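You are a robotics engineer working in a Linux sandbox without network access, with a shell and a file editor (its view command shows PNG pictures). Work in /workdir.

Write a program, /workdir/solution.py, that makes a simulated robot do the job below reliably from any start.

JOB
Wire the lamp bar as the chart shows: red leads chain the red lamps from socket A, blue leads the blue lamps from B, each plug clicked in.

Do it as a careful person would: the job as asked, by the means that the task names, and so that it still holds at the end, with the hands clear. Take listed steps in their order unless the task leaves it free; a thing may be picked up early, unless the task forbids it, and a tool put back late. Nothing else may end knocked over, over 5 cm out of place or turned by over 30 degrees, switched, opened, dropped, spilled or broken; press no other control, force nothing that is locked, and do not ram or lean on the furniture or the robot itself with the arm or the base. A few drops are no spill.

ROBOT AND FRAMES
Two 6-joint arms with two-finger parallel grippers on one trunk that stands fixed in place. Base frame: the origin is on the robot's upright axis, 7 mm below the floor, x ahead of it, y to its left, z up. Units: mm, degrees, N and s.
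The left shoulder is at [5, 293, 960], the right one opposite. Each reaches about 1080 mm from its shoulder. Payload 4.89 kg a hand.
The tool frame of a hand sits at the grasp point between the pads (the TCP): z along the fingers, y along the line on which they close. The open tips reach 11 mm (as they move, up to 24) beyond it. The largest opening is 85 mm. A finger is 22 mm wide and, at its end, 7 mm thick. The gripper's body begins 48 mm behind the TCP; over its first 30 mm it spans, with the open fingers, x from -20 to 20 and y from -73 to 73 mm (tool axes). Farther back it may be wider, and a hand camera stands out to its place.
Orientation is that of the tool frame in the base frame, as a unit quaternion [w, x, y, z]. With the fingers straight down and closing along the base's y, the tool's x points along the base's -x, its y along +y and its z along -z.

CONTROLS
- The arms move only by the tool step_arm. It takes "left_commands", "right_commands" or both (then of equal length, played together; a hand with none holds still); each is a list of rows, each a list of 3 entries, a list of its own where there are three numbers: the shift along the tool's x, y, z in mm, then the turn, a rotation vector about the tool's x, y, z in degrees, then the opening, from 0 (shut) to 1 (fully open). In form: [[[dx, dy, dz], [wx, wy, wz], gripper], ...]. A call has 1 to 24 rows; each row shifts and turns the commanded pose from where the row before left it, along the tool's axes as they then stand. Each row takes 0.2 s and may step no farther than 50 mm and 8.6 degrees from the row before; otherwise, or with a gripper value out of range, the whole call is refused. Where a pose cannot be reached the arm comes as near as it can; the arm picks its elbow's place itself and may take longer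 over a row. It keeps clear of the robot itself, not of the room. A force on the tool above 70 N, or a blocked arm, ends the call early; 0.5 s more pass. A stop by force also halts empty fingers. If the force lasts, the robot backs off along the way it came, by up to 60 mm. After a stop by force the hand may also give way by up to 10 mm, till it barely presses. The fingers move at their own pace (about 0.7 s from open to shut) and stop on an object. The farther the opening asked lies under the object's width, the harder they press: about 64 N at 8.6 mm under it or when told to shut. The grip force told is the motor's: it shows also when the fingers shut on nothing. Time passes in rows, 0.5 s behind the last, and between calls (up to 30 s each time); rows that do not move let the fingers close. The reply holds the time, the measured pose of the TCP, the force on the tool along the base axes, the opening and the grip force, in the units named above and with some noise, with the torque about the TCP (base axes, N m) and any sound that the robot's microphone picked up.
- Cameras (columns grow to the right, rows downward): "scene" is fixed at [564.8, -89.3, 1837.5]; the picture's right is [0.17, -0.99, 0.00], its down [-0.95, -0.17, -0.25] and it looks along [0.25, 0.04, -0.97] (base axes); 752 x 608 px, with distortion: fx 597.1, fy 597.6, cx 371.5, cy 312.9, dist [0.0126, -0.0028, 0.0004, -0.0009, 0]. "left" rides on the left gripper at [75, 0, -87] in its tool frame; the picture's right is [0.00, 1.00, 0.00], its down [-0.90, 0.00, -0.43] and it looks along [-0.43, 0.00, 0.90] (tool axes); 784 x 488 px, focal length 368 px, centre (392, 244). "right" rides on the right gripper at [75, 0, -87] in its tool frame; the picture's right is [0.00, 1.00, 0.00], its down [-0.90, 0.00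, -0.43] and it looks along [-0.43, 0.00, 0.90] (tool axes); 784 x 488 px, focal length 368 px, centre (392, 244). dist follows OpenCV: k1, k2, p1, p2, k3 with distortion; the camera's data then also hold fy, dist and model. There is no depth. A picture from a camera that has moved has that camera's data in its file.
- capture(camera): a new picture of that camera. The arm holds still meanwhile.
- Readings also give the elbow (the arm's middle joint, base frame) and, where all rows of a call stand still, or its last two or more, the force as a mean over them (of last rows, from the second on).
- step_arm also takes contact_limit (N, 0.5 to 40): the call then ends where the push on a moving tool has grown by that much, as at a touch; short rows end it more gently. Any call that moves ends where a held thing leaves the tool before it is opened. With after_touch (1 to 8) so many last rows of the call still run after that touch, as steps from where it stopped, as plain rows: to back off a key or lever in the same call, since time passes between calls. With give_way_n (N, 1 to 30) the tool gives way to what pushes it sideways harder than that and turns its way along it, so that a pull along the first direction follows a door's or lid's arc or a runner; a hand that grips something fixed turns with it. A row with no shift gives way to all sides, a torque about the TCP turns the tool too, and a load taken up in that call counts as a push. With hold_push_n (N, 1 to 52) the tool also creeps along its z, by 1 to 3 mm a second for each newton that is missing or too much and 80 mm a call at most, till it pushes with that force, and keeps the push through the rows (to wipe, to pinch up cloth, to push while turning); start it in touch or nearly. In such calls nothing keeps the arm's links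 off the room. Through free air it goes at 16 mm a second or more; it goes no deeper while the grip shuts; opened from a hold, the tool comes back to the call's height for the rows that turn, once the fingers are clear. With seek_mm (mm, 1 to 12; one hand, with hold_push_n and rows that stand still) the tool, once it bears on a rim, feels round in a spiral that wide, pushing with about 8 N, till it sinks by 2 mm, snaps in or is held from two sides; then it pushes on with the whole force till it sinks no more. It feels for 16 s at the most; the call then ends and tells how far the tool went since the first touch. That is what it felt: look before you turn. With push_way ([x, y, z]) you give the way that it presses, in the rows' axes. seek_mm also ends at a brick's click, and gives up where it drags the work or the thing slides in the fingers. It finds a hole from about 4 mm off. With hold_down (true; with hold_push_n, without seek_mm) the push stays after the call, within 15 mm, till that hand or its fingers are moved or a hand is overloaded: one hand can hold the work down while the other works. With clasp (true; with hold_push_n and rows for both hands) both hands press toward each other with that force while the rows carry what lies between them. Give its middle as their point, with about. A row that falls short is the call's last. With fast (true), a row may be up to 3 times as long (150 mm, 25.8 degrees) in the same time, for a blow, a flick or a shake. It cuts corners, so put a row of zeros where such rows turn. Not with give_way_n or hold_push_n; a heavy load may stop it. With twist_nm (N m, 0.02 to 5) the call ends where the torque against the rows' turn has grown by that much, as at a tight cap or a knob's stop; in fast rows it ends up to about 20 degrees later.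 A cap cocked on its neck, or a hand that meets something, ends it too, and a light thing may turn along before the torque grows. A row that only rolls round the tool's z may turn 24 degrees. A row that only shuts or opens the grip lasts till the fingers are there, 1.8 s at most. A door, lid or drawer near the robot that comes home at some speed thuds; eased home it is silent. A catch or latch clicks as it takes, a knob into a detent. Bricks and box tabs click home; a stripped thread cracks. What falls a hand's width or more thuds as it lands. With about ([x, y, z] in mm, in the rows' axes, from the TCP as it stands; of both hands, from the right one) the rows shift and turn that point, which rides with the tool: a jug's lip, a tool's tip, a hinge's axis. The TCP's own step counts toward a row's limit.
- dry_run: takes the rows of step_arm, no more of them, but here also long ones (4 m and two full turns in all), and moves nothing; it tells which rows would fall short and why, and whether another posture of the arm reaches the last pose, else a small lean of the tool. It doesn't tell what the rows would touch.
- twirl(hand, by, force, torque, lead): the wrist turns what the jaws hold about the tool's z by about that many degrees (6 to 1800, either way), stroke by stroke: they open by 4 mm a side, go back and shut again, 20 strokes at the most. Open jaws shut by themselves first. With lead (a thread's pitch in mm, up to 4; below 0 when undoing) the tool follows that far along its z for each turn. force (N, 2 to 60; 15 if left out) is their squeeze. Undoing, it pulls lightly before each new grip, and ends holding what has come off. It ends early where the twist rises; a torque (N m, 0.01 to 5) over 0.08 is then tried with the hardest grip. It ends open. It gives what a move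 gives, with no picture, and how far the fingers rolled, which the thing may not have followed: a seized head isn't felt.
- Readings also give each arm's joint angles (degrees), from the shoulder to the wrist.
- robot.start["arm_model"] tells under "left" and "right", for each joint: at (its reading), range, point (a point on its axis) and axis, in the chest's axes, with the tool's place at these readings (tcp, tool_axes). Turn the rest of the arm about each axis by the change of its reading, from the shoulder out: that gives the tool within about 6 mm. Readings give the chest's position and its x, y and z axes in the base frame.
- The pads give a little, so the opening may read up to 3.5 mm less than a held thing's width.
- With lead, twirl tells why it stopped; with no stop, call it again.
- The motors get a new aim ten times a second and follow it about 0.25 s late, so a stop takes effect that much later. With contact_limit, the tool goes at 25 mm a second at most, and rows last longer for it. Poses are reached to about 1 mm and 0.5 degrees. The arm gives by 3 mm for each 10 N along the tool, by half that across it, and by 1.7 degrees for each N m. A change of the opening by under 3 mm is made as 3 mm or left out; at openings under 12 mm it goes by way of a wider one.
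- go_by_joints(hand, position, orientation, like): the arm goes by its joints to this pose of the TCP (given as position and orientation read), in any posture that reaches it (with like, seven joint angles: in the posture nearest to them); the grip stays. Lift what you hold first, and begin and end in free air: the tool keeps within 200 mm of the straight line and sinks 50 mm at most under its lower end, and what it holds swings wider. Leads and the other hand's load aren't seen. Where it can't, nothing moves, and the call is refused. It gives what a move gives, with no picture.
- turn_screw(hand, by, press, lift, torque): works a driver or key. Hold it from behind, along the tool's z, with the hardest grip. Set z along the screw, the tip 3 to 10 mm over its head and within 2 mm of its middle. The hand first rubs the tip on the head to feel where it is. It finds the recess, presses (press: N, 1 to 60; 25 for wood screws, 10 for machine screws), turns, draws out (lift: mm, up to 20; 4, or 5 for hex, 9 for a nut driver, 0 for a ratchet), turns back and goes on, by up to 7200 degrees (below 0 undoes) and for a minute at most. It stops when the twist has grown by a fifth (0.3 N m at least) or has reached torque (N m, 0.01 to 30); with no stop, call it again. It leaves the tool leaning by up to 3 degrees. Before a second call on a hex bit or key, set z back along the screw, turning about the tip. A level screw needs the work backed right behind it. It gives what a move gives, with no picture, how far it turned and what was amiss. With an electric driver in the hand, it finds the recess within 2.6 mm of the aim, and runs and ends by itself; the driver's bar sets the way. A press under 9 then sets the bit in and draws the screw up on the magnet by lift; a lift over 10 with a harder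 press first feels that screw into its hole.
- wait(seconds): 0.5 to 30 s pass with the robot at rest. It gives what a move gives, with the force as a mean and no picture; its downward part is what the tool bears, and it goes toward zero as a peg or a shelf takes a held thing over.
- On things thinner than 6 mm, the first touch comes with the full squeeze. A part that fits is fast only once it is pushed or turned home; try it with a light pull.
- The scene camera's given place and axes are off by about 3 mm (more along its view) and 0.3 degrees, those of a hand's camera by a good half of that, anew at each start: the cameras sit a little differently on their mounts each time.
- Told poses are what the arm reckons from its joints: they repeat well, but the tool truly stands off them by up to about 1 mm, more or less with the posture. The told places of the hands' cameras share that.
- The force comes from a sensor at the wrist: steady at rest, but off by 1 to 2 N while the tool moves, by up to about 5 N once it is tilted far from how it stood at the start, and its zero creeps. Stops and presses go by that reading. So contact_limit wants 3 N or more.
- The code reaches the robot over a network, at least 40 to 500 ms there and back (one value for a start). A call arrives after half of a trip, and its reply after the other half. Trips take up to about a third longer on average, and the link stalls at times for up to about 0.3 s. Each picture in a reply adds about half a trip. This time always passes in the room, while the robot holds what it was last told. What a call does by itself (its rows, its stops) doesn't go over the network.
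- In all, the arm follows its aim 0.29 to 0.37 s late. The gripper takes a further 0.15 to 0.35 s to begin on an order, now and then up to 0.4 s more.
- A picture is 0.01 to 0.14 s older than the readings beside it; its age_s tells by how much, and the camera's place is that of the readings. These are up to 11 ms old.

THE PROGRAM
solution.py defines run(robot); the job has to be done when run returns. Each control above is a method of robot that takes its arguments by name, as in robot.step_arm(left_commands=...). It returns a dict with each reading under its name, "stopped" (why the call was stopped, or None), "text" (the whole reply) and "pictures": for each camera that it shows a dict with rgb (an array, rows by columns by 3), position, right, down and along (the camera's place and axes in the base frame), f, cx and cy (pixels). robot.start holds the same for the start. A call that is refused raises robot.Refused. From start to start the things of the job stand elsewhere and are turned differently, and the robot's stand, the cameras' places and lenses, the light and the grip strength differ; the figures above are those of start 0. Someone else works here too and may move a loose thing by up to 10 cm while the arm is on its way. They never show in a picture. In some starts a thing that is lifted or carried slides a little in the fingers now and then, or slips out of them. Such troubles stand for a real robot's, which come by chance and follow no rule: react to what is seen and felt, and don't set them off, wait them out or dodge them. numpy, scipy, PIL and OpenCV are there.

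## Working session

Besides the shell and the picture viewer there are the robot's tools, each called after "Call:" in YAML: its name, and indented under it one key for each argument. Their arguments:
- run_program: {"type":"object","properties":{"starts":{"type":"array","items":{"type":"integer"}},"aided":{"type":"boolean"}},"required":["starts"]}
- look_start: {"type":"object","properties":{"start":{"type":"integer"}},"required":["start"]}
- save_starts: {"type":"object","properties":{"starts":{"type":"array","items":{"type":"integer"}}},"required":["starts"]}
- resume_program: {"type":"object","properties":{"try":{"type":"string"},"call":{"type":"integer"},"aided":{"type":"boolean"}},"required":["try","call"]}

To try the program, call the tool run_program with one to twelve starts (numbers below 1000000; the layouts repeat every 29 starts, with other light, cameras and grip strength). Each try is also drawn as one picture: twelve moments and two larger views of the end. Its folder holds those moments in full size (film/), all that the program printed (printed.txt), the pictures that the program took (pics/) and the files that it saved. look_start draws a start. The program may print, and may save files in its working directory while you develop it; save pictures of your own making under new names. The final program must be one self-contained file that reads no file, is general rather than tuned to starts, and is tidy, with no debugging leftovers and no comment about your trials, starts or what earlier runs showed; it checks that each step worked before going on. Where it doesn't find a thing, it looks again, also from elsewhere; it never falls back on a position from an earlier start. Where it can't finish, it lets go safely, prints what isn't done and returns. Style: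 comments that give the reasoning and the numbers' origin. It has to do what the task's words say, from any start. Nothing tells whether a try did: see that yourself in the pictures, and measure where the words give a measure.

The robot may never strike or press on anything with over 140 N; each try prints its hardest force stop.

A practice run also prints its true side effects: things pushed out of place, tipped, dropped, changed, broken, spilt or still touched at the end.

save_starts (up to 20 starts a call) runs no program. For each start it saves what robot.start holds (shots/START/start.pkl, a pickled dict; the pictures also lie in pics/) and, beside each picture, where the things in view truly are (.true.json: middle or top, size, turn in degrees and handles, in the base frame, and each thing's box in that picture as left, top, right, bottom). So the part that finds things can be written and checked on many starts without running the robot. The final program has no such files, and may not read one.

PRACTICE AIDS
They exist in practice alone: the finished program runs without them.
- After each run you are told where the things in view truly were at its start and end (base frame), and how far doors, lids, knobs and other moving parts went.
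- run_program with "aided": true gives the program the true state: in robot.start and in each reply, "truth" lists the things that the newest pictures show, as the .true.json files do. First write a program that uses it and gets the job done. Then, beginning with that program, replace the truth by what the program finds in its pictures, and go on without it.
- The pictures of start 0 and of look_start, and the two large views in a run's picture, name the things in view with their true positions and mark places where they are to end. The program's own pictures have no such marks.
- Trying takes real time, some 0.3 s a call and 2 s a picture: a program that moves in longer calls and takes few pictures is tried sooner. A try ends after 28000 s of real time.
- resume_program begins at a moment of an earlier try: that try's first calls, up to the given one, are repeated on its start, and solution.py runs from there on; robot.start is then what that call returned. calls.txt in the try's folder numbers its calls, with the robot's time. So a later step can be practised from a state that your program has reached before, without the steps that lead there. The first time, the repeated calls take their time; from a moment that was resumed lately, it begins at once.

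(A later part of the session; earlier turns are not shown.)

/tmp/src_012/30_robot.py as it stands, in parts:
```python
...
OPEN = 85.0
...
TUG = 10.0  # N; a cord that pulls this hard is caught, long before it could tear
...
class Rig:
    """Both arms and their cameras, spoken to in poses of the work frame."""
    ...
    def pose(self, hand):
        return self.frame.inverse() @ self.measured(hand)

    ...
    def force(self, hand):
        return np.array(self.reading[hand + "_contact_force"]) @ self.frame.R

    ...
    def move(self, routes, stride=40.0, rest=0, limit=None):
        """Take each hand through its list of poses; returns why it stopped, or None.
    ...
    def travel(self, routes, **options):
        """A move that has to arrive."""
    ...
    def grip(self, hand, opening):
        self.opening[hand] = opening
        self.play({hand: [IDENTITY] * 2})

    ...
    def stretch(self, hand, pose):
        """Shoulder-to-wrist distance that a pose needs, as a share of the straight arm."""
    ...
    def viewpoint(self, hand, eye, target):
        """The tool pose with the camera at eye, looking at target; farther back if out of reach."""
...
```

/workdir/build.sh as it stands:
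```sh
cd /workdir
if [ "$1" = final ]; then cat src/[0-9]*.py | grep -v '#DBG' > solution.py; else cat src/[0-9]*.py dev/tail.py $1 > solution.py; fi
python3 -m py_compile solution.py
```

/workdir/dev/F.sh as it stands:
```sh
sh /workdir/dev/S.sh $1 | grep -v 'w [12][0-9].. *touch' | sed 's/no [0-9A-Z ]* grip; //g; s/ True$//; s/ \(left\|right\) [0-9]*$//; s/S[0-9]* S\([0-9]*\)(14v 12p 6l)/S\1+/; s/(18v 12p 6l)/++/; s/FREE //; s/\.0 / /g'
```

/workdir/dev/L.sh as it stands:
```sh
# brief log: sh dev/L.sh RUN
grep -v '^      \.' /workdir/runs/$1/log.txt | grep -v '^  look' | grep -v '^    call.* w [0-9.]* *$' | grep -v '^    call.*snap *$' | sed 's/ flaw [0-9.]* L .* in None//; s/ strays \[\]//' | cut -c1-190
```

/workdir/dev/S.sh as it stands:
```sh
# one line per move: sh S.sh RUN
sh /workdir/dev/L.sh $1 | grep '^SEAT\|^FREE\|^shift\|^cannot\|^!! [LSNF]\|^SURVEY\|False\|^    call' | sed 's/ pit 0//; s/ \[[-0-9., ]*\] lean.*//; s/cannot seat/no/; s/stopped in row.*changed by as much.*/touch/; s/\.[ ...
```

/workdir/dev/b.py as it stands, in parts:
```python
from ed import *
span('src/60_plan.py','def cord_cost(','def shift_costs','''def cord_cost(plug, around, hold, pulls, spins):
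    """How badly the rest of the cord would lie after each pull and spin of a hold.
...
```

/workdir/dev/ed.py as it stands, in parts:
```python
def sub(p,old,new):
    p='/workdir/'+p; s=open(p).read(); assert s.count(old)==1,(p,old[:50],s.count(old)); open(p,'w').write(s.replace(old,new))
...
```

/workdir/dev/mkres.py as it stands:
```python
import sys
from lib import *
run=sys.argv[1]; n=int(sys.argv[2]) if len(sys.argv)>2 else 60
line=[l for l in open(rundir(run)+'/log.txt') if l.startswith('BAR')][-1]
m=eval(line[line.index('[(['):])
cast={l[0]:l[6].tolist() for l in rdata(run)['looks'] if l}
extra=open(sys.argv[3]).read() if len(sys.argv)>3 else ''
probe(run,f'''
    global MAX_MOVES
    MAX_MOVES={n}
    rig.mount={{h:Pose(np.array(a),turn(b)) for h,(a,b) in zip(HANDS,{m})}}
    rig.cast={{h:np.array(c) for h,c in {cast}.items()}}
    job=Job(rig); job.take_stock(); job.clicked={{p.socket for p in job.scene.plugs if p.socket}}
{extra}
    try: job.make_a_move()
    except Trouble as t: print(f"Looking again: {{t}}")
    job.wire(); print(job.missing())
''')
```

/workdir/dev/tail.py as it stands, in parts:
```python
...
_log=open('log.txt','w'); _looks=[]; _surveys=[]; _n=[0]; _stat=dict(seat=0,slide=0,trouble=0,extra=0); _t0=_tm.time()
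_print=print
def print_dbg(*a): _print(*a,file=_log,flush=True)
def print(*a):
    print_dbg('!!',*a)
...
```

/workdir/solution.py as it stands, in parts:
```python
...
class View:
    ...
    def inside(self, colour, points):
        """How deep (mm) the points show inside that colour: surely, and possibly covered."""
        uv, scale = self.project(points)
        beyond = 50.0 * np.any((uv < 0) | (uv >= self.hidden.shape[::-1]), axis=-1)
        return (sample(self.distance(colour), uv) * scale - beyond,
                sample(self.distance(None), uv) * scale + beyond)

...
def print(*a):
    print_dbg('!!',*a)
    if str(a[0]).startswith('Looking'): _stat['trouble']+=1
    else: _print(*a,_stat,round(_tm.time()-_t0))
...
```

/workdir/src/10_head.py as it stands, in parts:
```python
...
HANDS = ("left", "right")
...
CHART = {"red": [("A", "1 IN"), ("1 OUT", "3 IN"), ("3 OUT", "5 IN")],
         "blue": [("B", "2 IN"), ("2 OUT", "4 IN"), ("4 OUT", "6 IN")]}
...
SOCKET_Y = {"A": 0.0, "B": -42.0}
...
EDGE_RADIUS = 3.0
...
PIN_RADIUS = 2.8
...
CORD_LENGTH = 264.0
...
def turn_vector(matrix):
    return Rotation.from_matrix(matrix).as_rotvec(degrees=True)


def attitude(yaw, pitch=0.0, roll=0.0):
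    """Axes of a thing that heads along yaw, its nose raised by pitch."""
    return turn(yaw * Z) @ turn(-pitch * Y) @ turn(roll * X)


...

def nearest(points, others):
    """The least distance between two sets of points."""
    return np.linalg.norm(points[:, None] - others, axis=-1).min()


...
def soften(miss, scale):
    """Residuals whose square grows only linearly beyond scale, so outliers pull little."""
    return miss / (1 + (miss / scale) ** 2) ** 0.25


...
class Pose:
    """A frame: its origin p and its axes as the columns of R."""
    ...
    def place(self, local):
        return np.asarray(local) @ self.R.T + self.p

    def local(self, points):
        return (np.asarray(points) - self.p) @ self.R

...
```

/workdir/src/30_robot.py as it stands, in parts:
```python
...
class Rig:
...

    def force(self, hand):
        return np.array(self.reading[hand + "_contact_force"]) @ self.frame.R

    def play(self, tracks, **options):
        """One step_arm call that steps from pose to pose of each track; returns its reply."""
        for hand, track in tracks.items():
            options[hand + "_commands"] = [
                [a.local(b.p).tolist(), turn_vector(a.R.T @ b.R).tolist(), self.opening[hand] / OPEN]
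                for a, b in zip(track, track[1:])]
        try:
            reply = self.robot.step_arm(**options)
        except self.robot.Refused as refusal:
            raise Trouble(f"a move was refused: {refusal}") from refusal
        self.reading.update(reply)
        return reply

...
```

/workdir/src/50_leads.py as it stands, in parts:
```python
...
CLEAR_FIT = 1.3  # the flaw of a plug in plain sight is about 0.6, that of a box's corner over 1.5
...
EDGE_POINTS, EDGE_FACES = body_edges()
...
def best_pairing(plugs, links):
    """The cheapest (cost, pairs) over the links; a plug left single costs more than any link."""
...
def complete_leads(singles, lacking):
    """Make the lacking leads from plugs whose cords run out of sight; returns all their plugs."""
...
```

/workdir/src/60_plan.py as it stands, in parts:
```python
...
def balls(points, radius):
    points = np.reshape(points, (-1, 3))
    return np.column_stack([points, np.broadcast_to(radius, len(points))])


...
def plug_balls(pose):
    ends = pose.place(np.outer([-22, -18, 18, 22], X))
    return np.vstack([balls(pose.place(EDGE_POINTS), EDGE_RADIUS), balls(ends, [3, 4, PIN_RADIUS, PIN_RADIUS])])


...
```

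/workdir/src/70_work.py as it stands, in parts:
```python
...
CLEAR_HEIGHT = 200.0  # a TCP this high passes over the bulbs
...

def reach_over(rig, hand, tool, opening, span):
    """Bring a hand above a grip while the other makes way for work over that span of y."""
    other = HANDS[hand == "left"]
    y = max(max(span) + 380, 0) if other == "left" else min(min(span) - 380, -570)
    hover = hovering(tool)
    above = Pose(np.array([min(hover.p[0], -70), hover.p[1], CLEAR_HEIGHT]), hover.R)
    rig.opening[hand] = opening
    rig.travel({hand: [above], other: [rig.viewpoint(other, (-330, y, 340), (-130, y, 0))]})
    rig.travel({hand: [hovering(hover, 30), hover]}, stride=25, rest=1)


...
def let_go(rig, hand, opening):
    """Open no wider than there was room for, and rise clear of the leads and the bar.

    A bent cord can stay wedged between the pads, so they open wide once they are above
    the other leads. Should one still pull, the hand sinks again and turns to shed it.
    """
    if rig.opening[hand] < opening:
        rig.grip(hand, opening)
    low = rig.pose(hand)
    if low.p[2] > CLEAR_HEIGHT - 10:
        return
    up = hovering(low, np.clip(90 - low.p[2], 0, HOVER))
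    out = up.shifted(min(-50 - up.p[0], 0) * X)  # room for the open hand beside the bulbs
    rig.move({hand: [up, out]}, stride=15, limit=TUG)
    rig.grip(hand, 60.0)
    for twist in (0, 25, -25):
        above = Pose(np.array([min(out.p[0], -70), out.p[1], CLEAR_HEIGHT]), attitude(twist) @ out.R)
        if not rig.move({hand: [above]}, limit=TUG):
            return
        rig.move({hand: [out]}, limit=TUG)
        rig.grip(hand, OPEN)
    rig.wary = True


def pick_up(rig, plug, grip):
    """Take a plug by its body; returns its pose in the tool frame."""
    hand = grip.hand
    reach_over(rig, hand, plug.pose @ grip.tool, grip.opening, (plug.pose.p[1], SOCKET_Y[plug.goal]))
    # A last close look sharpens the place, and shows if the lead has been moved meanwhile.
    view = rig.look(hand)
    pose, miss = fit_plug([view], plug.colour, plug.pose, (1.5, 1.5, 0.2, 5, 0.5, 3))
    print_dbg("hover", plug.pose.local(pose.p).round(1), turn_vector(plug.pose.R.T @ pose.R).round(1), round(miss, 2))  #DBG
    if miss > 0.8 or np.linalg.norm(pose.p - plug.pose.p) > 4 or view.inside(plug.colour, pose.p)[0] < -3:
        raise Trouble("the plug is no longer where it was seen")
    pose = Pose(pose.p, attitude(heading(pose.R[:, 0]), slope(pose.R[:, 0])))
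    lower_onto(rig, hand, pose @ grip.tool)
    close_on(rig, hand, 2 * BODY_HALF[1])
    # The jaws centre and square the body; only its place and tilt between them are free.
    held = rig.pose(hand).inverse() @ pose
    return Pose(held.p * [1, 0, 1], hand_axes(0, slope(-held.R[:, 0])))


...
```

Call:
resume_program:
  try: "015_start31"
  call: 331

```text
start 31: the program ran to its end; ended at 716 s after 60 calls; force stops 0; side effects: none; picture: runs/020_start31/film.png
truly, at the start (base frame, mm): red plug lead middle [645.0, 295.0, 750.0]; red barrel plug middle [738.0, 288.0, 754.0], turned -102.0 degrees; red barrel plug middle [719.0, 262.0, 754.0], turned -90.0 degrees; red plug lead middle [722.0, 115.0, 750.0]; red barrel plug middle [795.0, 178.0, 754.0], turned -95.0 degrees; red barrel plug middle [789.0, 112.0, 754.0], turned -95.0 degrees; red plug lead middle [710.0, -198.0, 751.0]; red barrel plug middle [776.0, -134.0, 754.0], turned -67.0 degrees; red barrel plug middle [802.0, -191.0, 754.0], turned -65.0 degrees; blue plug lead middle [641.0, 194.0, 750.0]; blue barrel plug middle [739.0, 210.0, 754.0], turned -85.0 degrees; blue barrel plug middle [710.0, 177.0, 754.0], turned -79.0 degrees; blue plug lead middle [696.0, 18.0, 750.0]; blue barrel plug middle [775.0, -32.0, 754.0], turned -145.0 degrees; blue barrel plug middle [721.0, -71.0, 754.0], turned -144.0 degrees; blue plug lead middle [675.0, -254.0, 750.0]
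truly, at the end (base frame, mm): red plug lead middle [759.0, 260.0, 771.0]; red barrel plug middle [843.0, 310.0, 783.0], turned -91.0 degrees; red barrel plug middle [842.0, 205.0, 783.0], turned -91.0 degrees; red plug lead middle [772.0, 74.0, 771.0]; red barrel plug middle [841.0, 163.0, 783.0], turned -90.0 degrees; red barrel plug middle [840.0, 15.0, 783.0], turned -91.0 degrees; red plug lead middle [759.0, -100.0, 773.0]; red barrel plug middle [839.0, -27.0, 783.0], turned -90.0 degrees; red barrel plug middle [838.0, -175.0, 783.0], turned -91.0 degrees; blue plug lead middle [764.0, 188.0, 770.0]; blue barrel plug middle [843.0, 268.0, 783.0], turned -90.0 degrees; blue barrel plug middle [841.0, 110.0, 783.0], turned -91.0 degrees; blue plug lead middle [760.0, -5.0, 771.0]; blue barrel plug middle [840.0, 68.0, 783.0], turned -90.0 degrees; blue barrel plug middle [839.0, -80.0, 783.0], turned -91.0 degrees; blue plug lead middle [781.0, -177.0, 766.0]
[] {'seat': 2, 'slide': 0, 'trouble': 1, 'extra': 0} 118
```

Call:
resume_program:
  try: "015_start31"
  call: 428

```text
start 31: the program ran to its end; ended at 899 s after 62 calls; force stops 0; side effects: none; picture: runs/021_start31/film.png
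truly, at the start (base frame, mm): red plug lead middle [645.0, 295.0, 750.0]; red barrel plug middle [738.0, 288.0, 754.0], turned -102.0 degrees; red barrel plug middle [719.0, 262.0, 754.0], turned -90.0 degrees; red plug lead middle [722.0, 115.0, 750.0]; red barrel plug middle [795.0, 178.0, 754.0], turned -95.0 degrees; red barrel plug middle [789.0, 112.0, 754.0], turned -95.0 degrees; red plug lead middle [710.0, -198.0, 751.0]; red barrel plug middle [776.0, -134.0, 754.0], turned -67.0 degrees; red barrel plug middle [802.0, -191.0, 754.0], turned -65.0 degrees; blue plug lead middle [641.0, 194.0, 750.0]; blue barrel plug middle [739.0, 210.0, 754.0], turned -85.0 degrees; blue barrel plug middle [710.0, 177.0, 754.0], turned -79.0 degrees; blue plug lead middle [696.0, 18.0, 750.0]; blue barrel plug middle [775.0, -32.0, 754.0], turned -145.0 degrees; blue barrel plug middle [721.0, -71.0, 754.0], turned -144.0 degrees; blue plug lead middle [675.0, -254.0, 750.0]
truly, at the end (base frame, mm): red plug lead middle [759.0, 260.0, 771.0]; red barrel plug middle [843.0, 310.0, 783.0], turned -91.0 degrees; red barrel plug middle [842.0, 205.0, 783.0], turned -91.0 degrees; red plug lead middle [772.0, 74.0, 771.0]; red barrel plug middle [841.0, 163.0, 783.0], turned -90.0 degrees; red barrel plug middle [840.0, 15.0, 783.0], turned -91.0 degrees; red plug lead middle [759.0, -102.0, 773.0]; red barrel plug middle [839.0, -27.0, 783.0], turned -90.0 degrees; red barrel plug middle [838.0, -175.0, 783.0], turned -91.0 degrees; blue plug lead middle [764.0, 188.0, 770.0]; blue barrel plug middle [843.0, 268.0, 783.0], turned -90.0 degrees; blue barrel plug middle [841.0, 110.0, 783.0], turned -91.0 degrees; blue plug lead middle [760.0, -5.0, 770.0]; blue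 barrel plug middle [840.0, 68.0, 783.0], turned -90.0 degrees; blue barrel plug middle [839.0, -80.0, 783.0], turned -91.0 degrees; blue plug lead middle [765.0, -193.0, 763.0]
[] {'seat': 1, 'slide': 1, 'trouble': 0, 'extra': 0} 141
```

```bash
cd /workdir; sh dev/L.sh 020_start31; echo; sh dev/L.sh 021_start31
```

```text
SURVEY 0 views 8 plugs 12 leads 6 flaw 0.66 link 18 alt 999
SEAT blue [-106.0, -534.6, 23.0] yaw -69 pit -73 goal 4 OUT right 24 [-14.5, 0.0, 19.4] lean 42 h 50.0 back 3.0
hover [-1.5  0.7 -0.1] [ 2.1  0.7 -1.4] 0.24
!! Looking again: the jaws closed to 19.4 mm instead of 14.0
SURVEY 1 views 8 plugs 12 leads 6 flaw 0.63 link 19 alt 999
SEAT blue [-106.6, -534.5, 23.9] yaw -67 pit -72 goal 4 OUT right 24 [-14.5, 0.0, 19.4] lean 42 h 47.0 back 40.0
hover [-0.2  1.3 -0. ] [11.5  0.4 -0.4] 0.24
inhand [-1.4  0.2  1.1] [ 0.1 -5.3 -0.1] 0.24
pressed 4 OUT True 20.0 sunk 6.4 off [13.8  0.1 -0. ]
SURVEY 2 views 8 plugs 12 leads 6 flaw 0.63 link 23 alt 999
!! []

SURVEY 0 views 8 plugs 12 leads 6 flaw 0.63 link 19 alt 999
cannot seat 4 OUT grip
shift 19.3 idx 0 at 0.0 [160, 20, 110] lift 22.0
FREE blue [-101.4, -503.1, 18.2] yaw 176 pit -49 goal 4 OUT True
SLIDE right 14.0 [-101. -503.   34.] [-120. -496.   34.] 22.0
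SURVEY 1 views 8 plugs 12 leads 6 flaw 0.66 link 18 alt 999
SEAT blue [-107.9, -510.9, 15.7] yaw -139 pit -39 goal 4 OUT right 24 [-11.2, 0.0, 20.6] lean 24 h 50.0 back 9.0
hover [-0.6 -0.7 -0. ] [-10.1   0.4  -0.4] 0.08
inhand [-0.3  0.2 -0.1] [-0.1  0.3  0.2] 0.05
pressed 4 OUT True 20.0 sunk 6.3 off [15.2  0.2  0.4]
SURVEY 2 views 8 plugs 12 leads 6 flaw 0.66 link 15 alt 999
!! []
```

View /workdir/runs/020_start31/film.png

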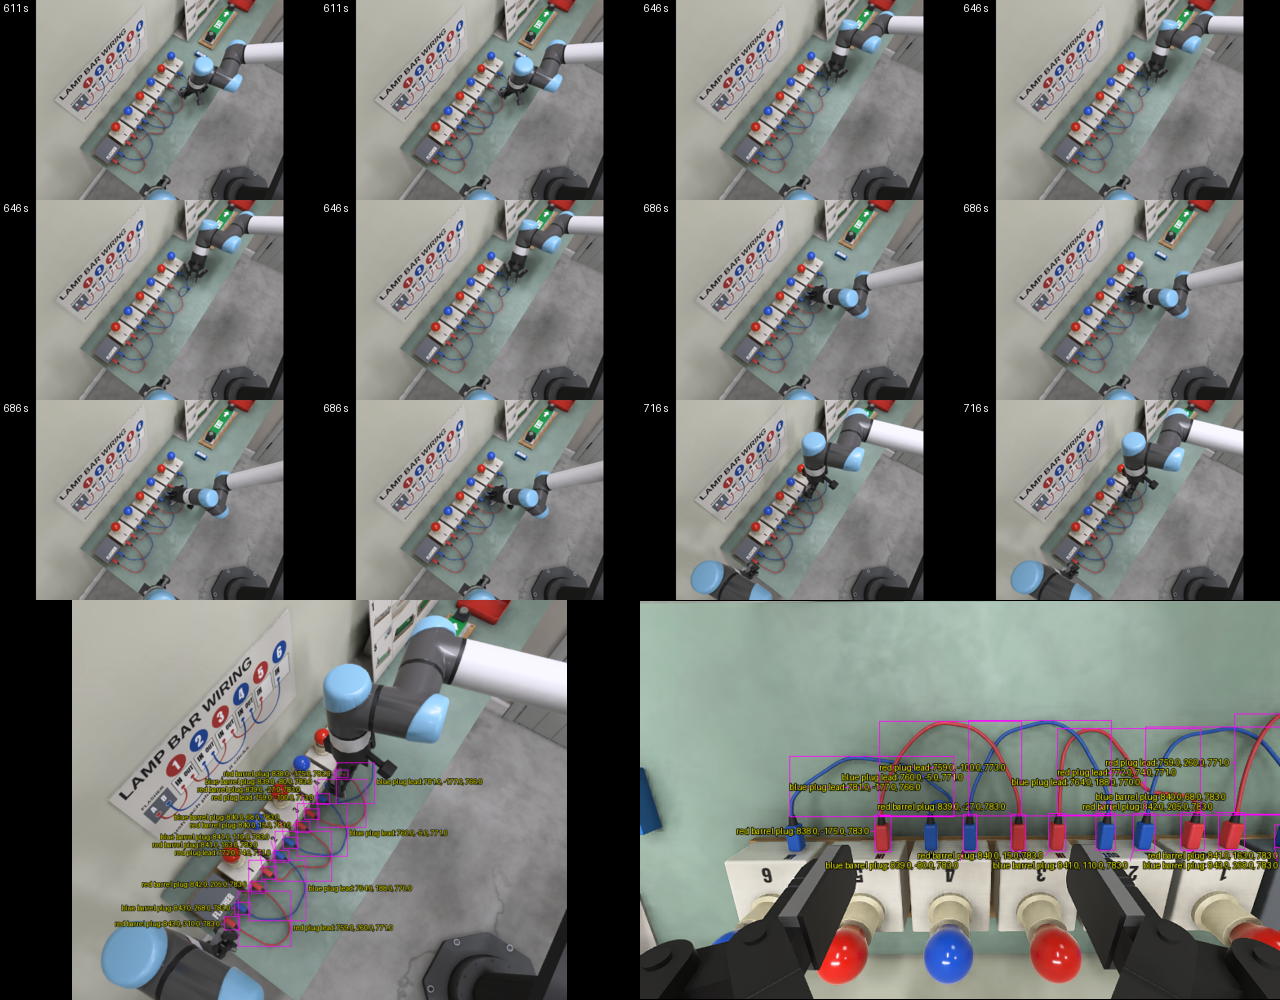

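```bash
cd /workdir/dev; python3 mkres.py 014_start28 12; cd ..; sh build.sh dev/t_probe.py; sh dev/F.sh 014_start28 | tail -30
```

```text
S9 SEAT red  [-26, -208, 7] yaw 22 goal 3 IN
S10 !! FAULT moved
SEAT blue [-52, -393, 7] yaw -47 goal 2 OUT
!! Looking again: the plug is no longer where it was seen
S11 SEAT blue [-43, -403, 7] yaw -47 goal 2 OUT
S12 SEAT blue [-33, -426, 7] yaw -32 goal 4 IN
S13 SEAT blue [-91, -607, 7] yaw -24 goal 4 OUT
!! FAULT forget 4 OUT
S14 SEAT blue [-16, -431, 36] yaw 0 pit -1 flaw 0.64 L 266 link 7 alt 999 in 4 OUT goal 4 OUT
    call 347 649 right [-36, -431, 56] F [0, 0, 0] w 13.9 pop  
S15 SEAT blue [-86, -581, 7] yaw -54 goal 6 IN
S16 SEAT red  [-56, 0, 7] yaw 0 goal A
S17 shift 10.6 [-141.  -91.   11.] [120. 110.   0.] blue [-65, -109, 8] yaw -2 pit -8 goal B
S18 shift 15.6 [-189.  -34.    4.] [260.  80.   0.] blue [-118, -9, 8] yaw 19 pit -5 goal 2 IN
S19 shift 16.9 [-195.  -83.    7.] [80. 80.  0.] blue [-138, -101, 7] yaw -10 goal B
S20 shift 16.8 [-197.  -38.    4.] [280.  80.   0.] blue [-125, -5, 7] yaw 25 goal 2 IN
S21 shift 9.4 [-185.  -77.    6.] [100.  80.   0.] blue [-110, -98, 7] yaw -10 goal B
S22 shift 18 [-184.  -35.    5.] [280.  80.   0.] blue [-126, -10, 8] yaw 24 pit -5 goal 2 IN
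S23 shift 8.3 [-187.  -81.    5.] [100.  80.   0.] blue [-113, -107, 7] yaw -11 goal B
S24 shift 17.4 [-187.  -38.    4.] [280.  80.   0.] blue [-127, -14, 8] yaw 23 pit -5 goal 2 IN
S25 SEAT red  [-259, 5, 7] yaw -132 goal 1 IN
S26 shift 8.5 [-201.  -78.    4.] [80. 80.  0.] blue [-115, -111, 8] yaw -13 pit -5 goal B
S27 shift 10.5 [-167.  -22.    6.] [120.  80.   0.] blue [-131, -70, 8] yaw -47 pit -7 goal B
S28 shift 30.4 [-226.   22.    4.] [340.  20.   0.] blue [-150, 14, 7] yaw -7 goal 2 IN
S29 shift 24.8 [-197.   16.    4.] [280. 140.   0.] blue [-130, 13, 7] yaw -2 goal 2 IN
S30 shift 8.1 [-162. -111.    6.] [220.  55. -35.] blue [-151, -70, 7] yaw 75 goal 2 IN
S31 SEAT blue [-160, -126, 7] yaw 29 goal 2 IN
S32 shift 7 [-144.  -88.   13.] [40. 20.  0.] blue [-113, -75, 9] yaw 21 pit -8 goal B
S33 SEAT blue [-110, -42, 7] yaw 62 goal B
S34 
```

Call:
resume_program:
  try: "014_start28"
  call: 457

```text
start 28: the program ran to its end; ended at 1126 s after 139 calls; force stops 0; side effects: none; picture: runs/022_start28/film.png
truly, at the start (base frame, mm): red plug lead middle [560.0, 290.0, 734.0]; red barrel plug middle [655.0, 301.0, 746.0], turned -75.0 degrees; red barrel plug middle [626.0, 240.0, 746.0], turned -105.0 degrees; red plug lead middle [713.0, 35.0, 742.0]; red barrel plug middle [751.0, 112.0, 746.0], turned -58.0 degrees; red barrel plug middle [798.0, 77.0, 746.0], turned -32.0 degrees; red plug lead middle [565.0, -179.0, 742.0]; red barrel plug middle [662.0, -151.0, 746.0], turned -86.0 degrees; red barrel plug middle [638.0, -199.0, 746.0], turned -90.0 degrees; blue plug lead middle [686.0, 209.0, 748.0]; blue barrel plug middle [778.0, 184.0, 748.0], turned -99.0 degrees; blue barrel plug middle [755.0, 208.0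, 746.0], turned -76.0 degrees; blue plug lead middle [695.0, -58.0, 743.0]; blue barrel plug middle [769.0, -109.0, 746.0], turned -143.0 degrees; blue barrel plug middle [743.0, -127.0, 746.0], turned -119.0 degrees; blue plug lead middle [624.0, -292.0, 742.0]
truly, at the end (base frame, mm): red plug lead middle [754.0, 252.0, 757.0]; red barrel plug middle [840.0, 288.0, 775.0], turned -96.0 degrees; red barrel plug middle [828.0, 184.0, 775.0], turned -96.0 degrees; red plug lead middle [740.0, 79.0, 757.0]; red barrel plug middle [824.0, 142.0, 775.0], turned -96.0 degrees; red barrel plug middle [809.0, -5.0, 775.0], turned -96.0 degrees; red plug lead middle [718.0, -112.0, 761.0]; red barrel plug middle [804.0, -47.0, 775.0], turned -96.0 degrees; red barrel plug middle [788.0, -194.0, 775.0], turned -97.0 degrees; blue plug lead middle [750.0, 177.0, 762.0]; blue barrel plug middle [835.0, 246.0, 775.0], turned -95.0 degrees; blue barrel plug middle [818.0, 89.0, 775.0], turned -96.0 degrees; blue plug lead middle [727.0, -22.0, 762.0]; blue barrel plug middle [814.0, 48.0, 775.0], turned -96.0 degrees; blue barrel plug middle [798.0, -100.0, 775.0], turned -96.0 degrees; blue plug lead middle [707.0, -206.0, 763.0]
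[] {'seat': 3, 'slide': 2, 'trouble': 0, 'extra': 0} 1024
```

```bash
cd /workdir; sh dev/L.sh 022_start28; head -3 runs/022_start28/calls.txt; awk 'NR>1{d=$2-p; if(d>6) print $0, d}{p=$2}' runs/022_start28/calls.txt | tail -30; ls -l --time-style=full-iso runs/022_start28/pics | awk '{print $7,$9}' | grep png | awk 'NR%6==0'
```

```text
SURVEY 0 views 8 plugs 12 leads 6 flaw 0.73 link 9 alt 999
cannot seat 2 IN grip
shift 5.3 idx 0 at 17.0 [260, 80, 0] lift 22.0
FREE blue [-136.0, -78.9, 7.0] yaw 28 pit 0 goal 2 IN True
SLIDE left 14.0 [-121.  -71.   25.] [-135. -150.   25.] 22.0
SURVEY 1 views 8 plugs 12 leads 6 flaw 1.25 link 11 alt 999
SEAT red  [-259.6, 5.8, 7.0] yaw -133 pit 0 goal 1 IN left 24 [-5.5, 0.0, 19.7] lean 10 h 36.0 back 3.0
hover [ 0.3 -0.1 -0.1] [ 0.4  1.6 -0.5] 0.34
inhand [-0.4  0.2  0.1] [-0.   8.3  0.3] 0.04
pressed 1 IN True 20.0 sunk 6.5 off [14.3 -0.8  0.3]
SURVEY 2 views 8 plugs 12 leads 6 flaw 0.69 link 9 alt 999
cannot seat 2 IN grip
cannot seat B grip
shift 18.4 idx 6 at -62.0 [80, 20, 70] lift 46.0
FREE blue [-147.9, -182.6, 7.0] yaw -6 pit 0 goal B True
SLIDE left 4.0 [-209. -166.   25.] [-205. -146.   25.] 46.0
    call 64 983.9 left [-209.0, -165.9, 24.0] F [0.2, 0.1, 1.0] w 11.5  stopped in row 6 (left hand): the force on the tool changed by as much as was asked; the commanded pose now li 
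SURVEY 3 views 8 plugs 12 leads 6 flaw 0.68 link 8 alt 999
SEAT blue [-167.7, -95.5, 7.0] yaw 63 pit 0 goal B left 24 [-5.5, 0.0, 19.7] lean 10 h 36.0 back 3.0
hover [ 1.1  0.1 -0.1] [ 0.8  0.4 -0.1] 0.09
inhand [0.2 0.  0.9] [-0.1  0.5 -0.3] 0.08
pressed B True 35.0 sunk 8.2 off [16.  -0.4  0.2]
SURVEY 4 views 8 plugs 12 leads 6 flaw 0.6 link 8 alt 999
SEAT blue [-80.3, -134.3, 7.0] yaw -39 pit 0 goal 2 IN left 24 [-8.5, 0.0, 19.7] lean 10 h 49.0 back 16.0
hover [ 1.7 -0.1 -0. ] [1.2 0.5 0.2] 0.1
inhand [ 0.1 -0.1  0.3] [-0.   0.8  0.2] 0.07
pressed 2 IN True 20.0 sunk 6.3 off [14.5 -0.4 -0.3]
SURVEY 5 views 8 plugs 12 leads 6 flaw 0.67 link 9 alt 999
!! []
1 2.4 s step_arm
2 2.6 s capture
3 3.0 s capture
73 120.3 s step_arm 7
82 138.2 s step_arm 10.7
87 151.9 s step_arm 6.2
109 189.3 s step_arm 7.2
118 206.6 s step_arm 10.2
146 258.1 s step_arm 7.2
155 275.8 s step_arm 10.4
160 293.4 s step_arm 9.3
187 342.0 s step_arm 7.7
215 394.0 s step_arm 7.2
220 407.6 s step_arm 6.2
242 447.0 s step_arm 8.8
260 478.9 s step_arm 8.1
265 496.3 s step_arm 10.1
287 533.4 s step_arm 6.4
315 584.2 s step_arm 7.1
320 602.8 s step_arm 11.2
342 639.5 s step_arm 6.7
370 688.8 s step_arm 7.3
397 738.0 s step_arm 6.8
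425 789.3 s step_arm 8
447 833.8 s step_arm 7.2
470 877.5 s step_arm 6.7
492 921.8 s step_arm 8.5
497 941.6 s step_arm 12.5
519 978.2 s step_arm 7.2
542 1024.5 s step_arm 6.9
547 1040.1 s step_arm 8.3
570 1079.5 s step_arm 7.4
575 1094.9 s step_arm 8.1
00:00:00.000000000 517_right.png
00:00:00.000000000 537_right.png
00:00:00.000000000 551_left.png
00:00:00.000000000 568_right.png
00:00:00.000000000 589_right.png
00:00:00.000000000 603_left.png
00:00:00.000000000 621_right.png
00:00:00.000000000 643_right.png
00:00:00.000000000 652_right.png
```

```bash
cd /workdir; cp -r src /tmp/src_022; sh build.sh final; awk 'length>100{print FILENAME": "FNR": "length": "$0}' solution.py; python3 -m pyflakes solution.py 2>&1 | head; python3 -m pycodestyle --max-line-length=100 solution.py 2>&1 | grep -v E501 | head; python3 - <<'E'
import ast,re,collections
src=open('/workdir/solution.py').read(); t=ast.parse(src)
names=[]
for n in ast.walk(t):
    if isinstance(n,(ast.FunctionDef,ast.ClassDef)): names.append(n.name)
for n in t.body:
    if isinstance(n,ast.Assign):
        for x in ast.walk(n.targets[0]):
            if isinstance(x,ast.Name): names.append(x.id)
print([n for n in names if len(re.findall(r'\b'+n+r'\b',src))<2])
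E
cat dev/ed.py; cat dev/regr.py; nproc
```

```text
solution.py: 301: 101:                 [a.local(b.p).tolist(), turn_vector(a.R.T @ b.R).tolist(), self.opening[hand] / OPEN]
solution.py: 322: 103:         tracks = {hand: track + track[-1:] * (rows + 1 - len(track)) for hand, track in tracks.items()}
solution.py: 377: 101:         return np.linalg.norm(reach) / (np.linalg.norm(elbow - base) + np.linalg.norm(wrist - elbow))
solution.py: 397: 101:         mask = cv2.morphologyEx(view.masks[colour].astype(np.uint8), cv2.MORPH_OPEN, np.ones((3, 3)))
solution.py: 535: 104:         return np.concatenate([soften(np.ravel(at_holes), 1.5), soften(np.array(at_edges), 1.5), seats])
solution.py: 826: 101:         cells = np.round(np.hstack([ends / [2.0, 2.0, 3.0], ways * 5]))[order] @ 61.0 ** np.arange(6)
solution.py: 910: 103:     pairs = sorted(best_pairing(plugs, links)[1], key=lambda pair: links[pair][0])[:len(CHART[colour])]
solution.py: 914: 104:     singles = [plug for plug in plugs if not plug.mate and plug.flaw < CLEAR_FIT and len(plug.cord) > 5]
solution.py: 915: 108:     plugs = [plug for plug in plugs if plug.mate] + complete_leads(singles, len(CHART[colour]) - len(pairs))
solution.py: 993: 112:     return np.vstack([balls(pose.place(EDGE_POINTS), EDGE_RADIUS), balls(ends, [3, 4, PIN_RADIUS, PIN_RADIUS])])
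solution.py: 1006: 106:     near = np.all((local > boxes[:, 0].min(axis=0) - 35) & (local < boxes[:, 1].max(axis=0) + 35), axis=1)
solution.py: 1051: 101:     stretch = {hand: max(rig.stretch(hand, pose) for pose in poses) for hand in HANDS if sides[hand]}
solution.py: 1188: 105:         arcs = [a + (b - a) * (1 - np.cos(t)) / 2 - bulge * np.sin(t) * X for bulge in range(40, 140, 5)]
solution.py: 1189: 111:         cord = min(arcs, key=lambda arc: abs(np.linalg.norm(np.diff(arc, axis=0), axis=1).sum() - CORD_LENGTH))
solution.py: 1450: 101:         above = Pose(np.array([min(out.p[0], -70), out.p[1], CLEAR_HEIGHT]), attitude(twist) @ out.R)
solution.py: 1461: 101:     reach_over(rig, hand, plug.pose @ grip.tool, grip.opening, (plug.pose.p[1], SOCKET_Y[plug.goal]))
solution.py: 1465: 106:     if miss > 0.8 or np.linalg.norm(pose.p - plug.pose.p) > 4 or view.inside(plug.colour, pose.p)[0] < -3:
solution.py: 1598: 102:         return [f"{colour} lead {line[0]} - {line[1]}" for colour in COLOURS for line in CHART[colour]
solution.py: 1670: 102:     print("Not done: " + "; ".join(missing) if missing else "All six leads are wired and clicked in.")
python3.13: No module named pyflakes
python3.13: No module named pycodestyle
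['__matmul__']
def sub(p,old,new):
    p='/workdir/'+p; s=open(p).read(); assert s.count(old)==1,(p,old[:50],s.count(old)); open(p,'w').write(s.replace(old,new))
def span(p,a,b,new):
    p='/workdir/'+p; s=open(p).read(); i=s.index(a); j=s.index(b,i) if b else len(s); open(p,'w').write(s[:i]+new+s[j:])
from lib import *
import sys
from multiprocessing import Pool
def one(a):
    r,k=a; t=time.process_time(); sc=read_scene(rsurvey(r,k))
    return r,k,sc.complete,time.process_time()-t,[(p.colour,p.pose.p,p.pose.R,p.flaw,p.cord,sc.plugs.index(p.mate) if p.mate else None,p.socket,p.seen,p.traced) for p in sc.plugs],sc.strays
if __name__=='__main__':
    J=[]
    for d in sorted(glob.glob(f'/workdir/runs/{sys.argv[1]}_*')):
        r=d.split('/')[-1]; S=rdata(r)['surveys']
        J+=[(r,k) for k in range(len(S)) if len(S[k])==8]
    R=Pool(2).map(one,J,4)
    pickle.dump({(r,k):(P,s) for r,k,c,t,P,s in R},open(f'/workdir/dev/scenes_{sys.argv[1]}.pkl','wb'))
    print(len(R),[(r,k) for r,k,c,*_ in R if not c],np.mean([x[3] for x in R]))
2
```

```bash
cd /workdir/dev; python3 - <<'E'
from ed import *
f='src/30_robot.py'
sub(f,'''    def force(self, hand):
        return np.array(self.reading[hand + "_contact_force"]) @ self.frame.R

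''','')
sub(f,'''            options[hand + "_commands"] = [
                [a.local(b.p).tolist(), turn_vector(a.R.T @ b.R).tolist(), self.opening[hand] / OPEN]
''','''            gripper = self.opening[hand] / OPEN
            options[hand + "_commands"] = [
                [a.local(b.p).tolist(), turn_vector(a.R.T @ b.R).tolist(), gripper]
''')
sub(f,'''        tracks = {hand: track + track[-1:] * (rows + 1 - len(track)) for hand, track in tracks.items()}
''','''        for track in tracks.values():
            track += track[-1:] * (rows + 1 - len(track))
''')
sub(f,'''        return np.linalg.norm(reach) / (np.linalg.norm(elbow - base) + np.linalg.norm(wrist - elbow))
''','''        return np.linalg.norm(reach) / path_length([base, elbow, wrist])
''')
f='src/10_head.py'
sub(f,'''def nearest(points, others):''','''def path_length(points):
    return np.linalg.norm(np.diff(points, axis=0), axis=1).sum()


def nearest(points, others):''')
f='src/40_bar.py'
sub(f,'''        mask = cv2.morphologyEx(view.masks[colour].astype(np.uint8), cv2.MORPH_OPEN, np.ones((3, 3)))
''','''        mask = cv2.morphologyEx(np.uint8(view.masks[colour]), cv2.MORPH_OPEN, np.ones((3, 3)))
''')
sub(f,'''        return np.concatenate([soften(np.ravel(at_holes), 1.5), soften(np.array(at_edges), 1.5), seats])
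''','''        return np.append(soften(np.append(at_holes, at_edges), 1.5), seats)
''')
f='src/50_leads.py'
sub(f,'''        cells = np.round(np.hstack([ends / [2.0, 2.0, 3.0], ways * 5]))[order] @ 61.0 ** np.arange(6)
''','''        cells = np.round(np.hstack([ends / [2, 2, 3], ways * 5]))[order] @ 61.0 ** np.arange(6)
''')
sub(f,'''    pairs = sorted(best_pairing(plugs, links)[1], key=lambda pair: links[pair][0])[:len(CHART[colour])]
''','''    count = len(CHART[colour])
    pairs = sorted(best_pairing(plugs, links)[1], key=lambda pair: links[pair][0])[:count]
''')
sub(f,'''    singles = [plug for plug in plugs if not plug.mate and plug.flaw < CLEAR_FIT and len(plug.cord) > 5]
    plugs = [plug for plug in plugs if plug.mate] + complete_leads(singles, len(CHART[colour]) - len(pairs))
''','''    singles = [plug for plug in plugs
               if not plug.mate and plug.flaw < CLEAR_FIT and len(plug.cord) > 5]
    plugs = [plug for plug in plugs if plug.mate] + complete_leads(singles, count - len(pairs))
''')
f='src/60_plan.py'
sub(f,'''    ends = pose.place(np.outer([-22, -18, 18, 22], X))
    return np.vstack([balls(pose.place(EDGE_POINTS), EDGE_RADIUS), balls(ends, [3, 4, PIN_RADIUS, PIN_RADIUS])])
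''','''    boot = balls(pose.place(np.outer([-22, -18], X)), [3, 4])
    pin = balls(pose.place(np.outer([18, 22], X)), PIN_RADIUS)
    return np.vstack([balls(pose.place(EDGE_POINTS), EDGE_RADIUS), boot, pin])
''')
sub(f,'''    near = np.all((local > boxes[:, 0].min(axis=0) - 35) & (local < boxes[:, 1].max(axis=0) + 35), axis=1)
    beyond = np.maximum(boxes[:, 0] - local[near, None], local[near, None] - boxes[:, 1])
''','''    low, high = boxes[:, 0], boxes[:, 1]
    near = np.all((local > low.min(axis=0) - 35) & (local < high.max(axis=0) + 35), axis=1)
    beyond = np.maximum(low - local[near, None], local[near, None] - high)
''')
sub(f,'''    stretch = {hand: max(rig.stretch(hand, pose) for pose in poses) for hand in HANDS if sides[hand]}
''','''    stretch = {hand: max(rig.stretch(hand, pose) for pose in poses)
               for hand in HANDS if sides[hand]}
''')
sub(f,'''        arcs = [a + (b - a) * (1 - np.cos(t)) / 2 - bulge * np.sin(t) * X for bulge in range(40, 140, 5)]
        cord = min(arcs, key=lambda arc: abs(np.linalg.norm(np.diff(arc, axis=0), axis=1).sum() - CORD_LENGTH))
''','''        chord = a + (b - a) * (1 - np.cos(t)) / 2
        arcs = [chord - bulge * np.sin(t) * X for bulge in range(40, 140, 5)]
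        cord = min(arcs, key=lambda arc: abs(path_length(arc) - CORD_LENGTH))
''')
f='src/70_work.py'
sub(f,'''    for twist in (0, 25, -25):
        above = Pose(np.array([min(out.p[0], -70), out.p[1], CLEAR_HEIGHT]), attitude(twist) @ out.R)
        if not rig.move({hand: [above]}, limit=TUG):
''','''    for twist in (0, 25, -25):
        if not rig.move({hand: [high_above(Pose(out.p, attitude(twist) @ out.R))]}, limit=TUG):
''')
sub(f,'''    above = Pose(np.array([min(hover.p[0], -70), hover.p[1], CLEAR_HEIGHT]), hover.R)
    rig.opening[hand] = opening
    rig.travel({hand: [above], other: [rig.viewpoint(other, (-330, y, 340), (-130, y, 0))]})
''','''    rig.opening[hand] = opening
    rig.travel({hand: [high_above(hover)],
                other: [rig.viewpoint(other, (-330, y, 340), (-130, y, 0))]})
''')
sub(f,'''def reach_over(''','''def high_above(tool):
    """The tool raised to where it can travel freely, with its wrist short of the bulbs."""
    return Pose(np.array([min(tool.p[0], -70), tool.p[1], CLEAR_HEIGHT]), tool.R)


def reach_over(''')
sub(f,'''    hand = grip.hand
    reach_over(rig, hand, plug.pose @ grip.tool, grip.opening, (plug.pose.p[1], SOCKET_Y[plug.goal]))
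''','''    hand, span = grip.hand, (plug.pose.p[1], SOCKET_Y[plug.goal])
    reach_over(rig, hand, plug.pose @ grip.tool, grip.opening, span)
''')
sub(f,'''    if miss > 0.8 or np.linalg.norm(pose.p - plug.pose.p) > 4 or view.inside(plug.colour, pose.p)[0] < -3:
''','''    in_sight = miss < 0.8 and view.inside(plug.colour, pose.p)[0] > -3
    if not in_sight or np.linalg.norm(pose.p - plug.pose.p) > 4:
''')
sub(f,'''        return [f"{colour} lead {line[0]} - {line[1]}" for colour in COLOURS for line in CHART[colour]
''','''        return [f"{colour} lead {line[0]} - {line[1]}"
                for colour in COLOURS for line in CHART[colour]
''')
sub(f,'''    print("Not done: " + "; ".join(missing) if missing else "All six leads are wired and clicked in.")
''','''    if missing:
        print("Not done: " + "; ".join(missing))
    else:
        print("All six leads are wired and clicked in.")
''')
sub('dev/tail.py','''_print=print
''','''_print=print
Rig.force=lambda s,h: np.array(s.reading[h+"_contact_force"])@s.frame.R
''')
E
cd ..; sh build.sh final; awk 'length>100{print FNR": "length}' solution.py; grep -n -B3 '^# -----' solution.py | cut -c1-60; tail -c 200 solution.py | od -c | tail -3
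```

```text
56-    """A step did not work out; the caller decides how to
57-
58-
59:# -------------------------------------------------------
--
149-IDENTITY = Pose(np.zeros(3), np.eye(3))
150-
151-
152:# ------------------------------------------------------
--
245-        return np.median(shades) if len(shades) else 150
246-
247-
248:# ------------------------------------------------------
--
391-        return pose
392-
393-
394:# ------------------------------------------------------
--
600-    raise Trouble("the sockets were not found")
601-
602-
603:# ------------------------------------------------------
--
966-    return max(scenes[::-1], key=lambda scene: sum(plug.
967-
968-
969:# ------------------------------------------------------
--
1151-    return None
1152-
1153-
1154:# -----------------------------------------------------
--
1254-    return costs
1255-
1256-
1257:# -----------------------------------------------------
--
1408-    return None
1409-
1410-
1411:# -----------------------------------------------------
--
1597-        let_go(rig, hand, hold.opening)
1598-
1599-
1600:# -----------------------------------------------------
0000260   w   i   r   e   d       a   n   d       c   l   i   c   k   e
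0000300   d       i   n   .   "   )  \n
0000310
```

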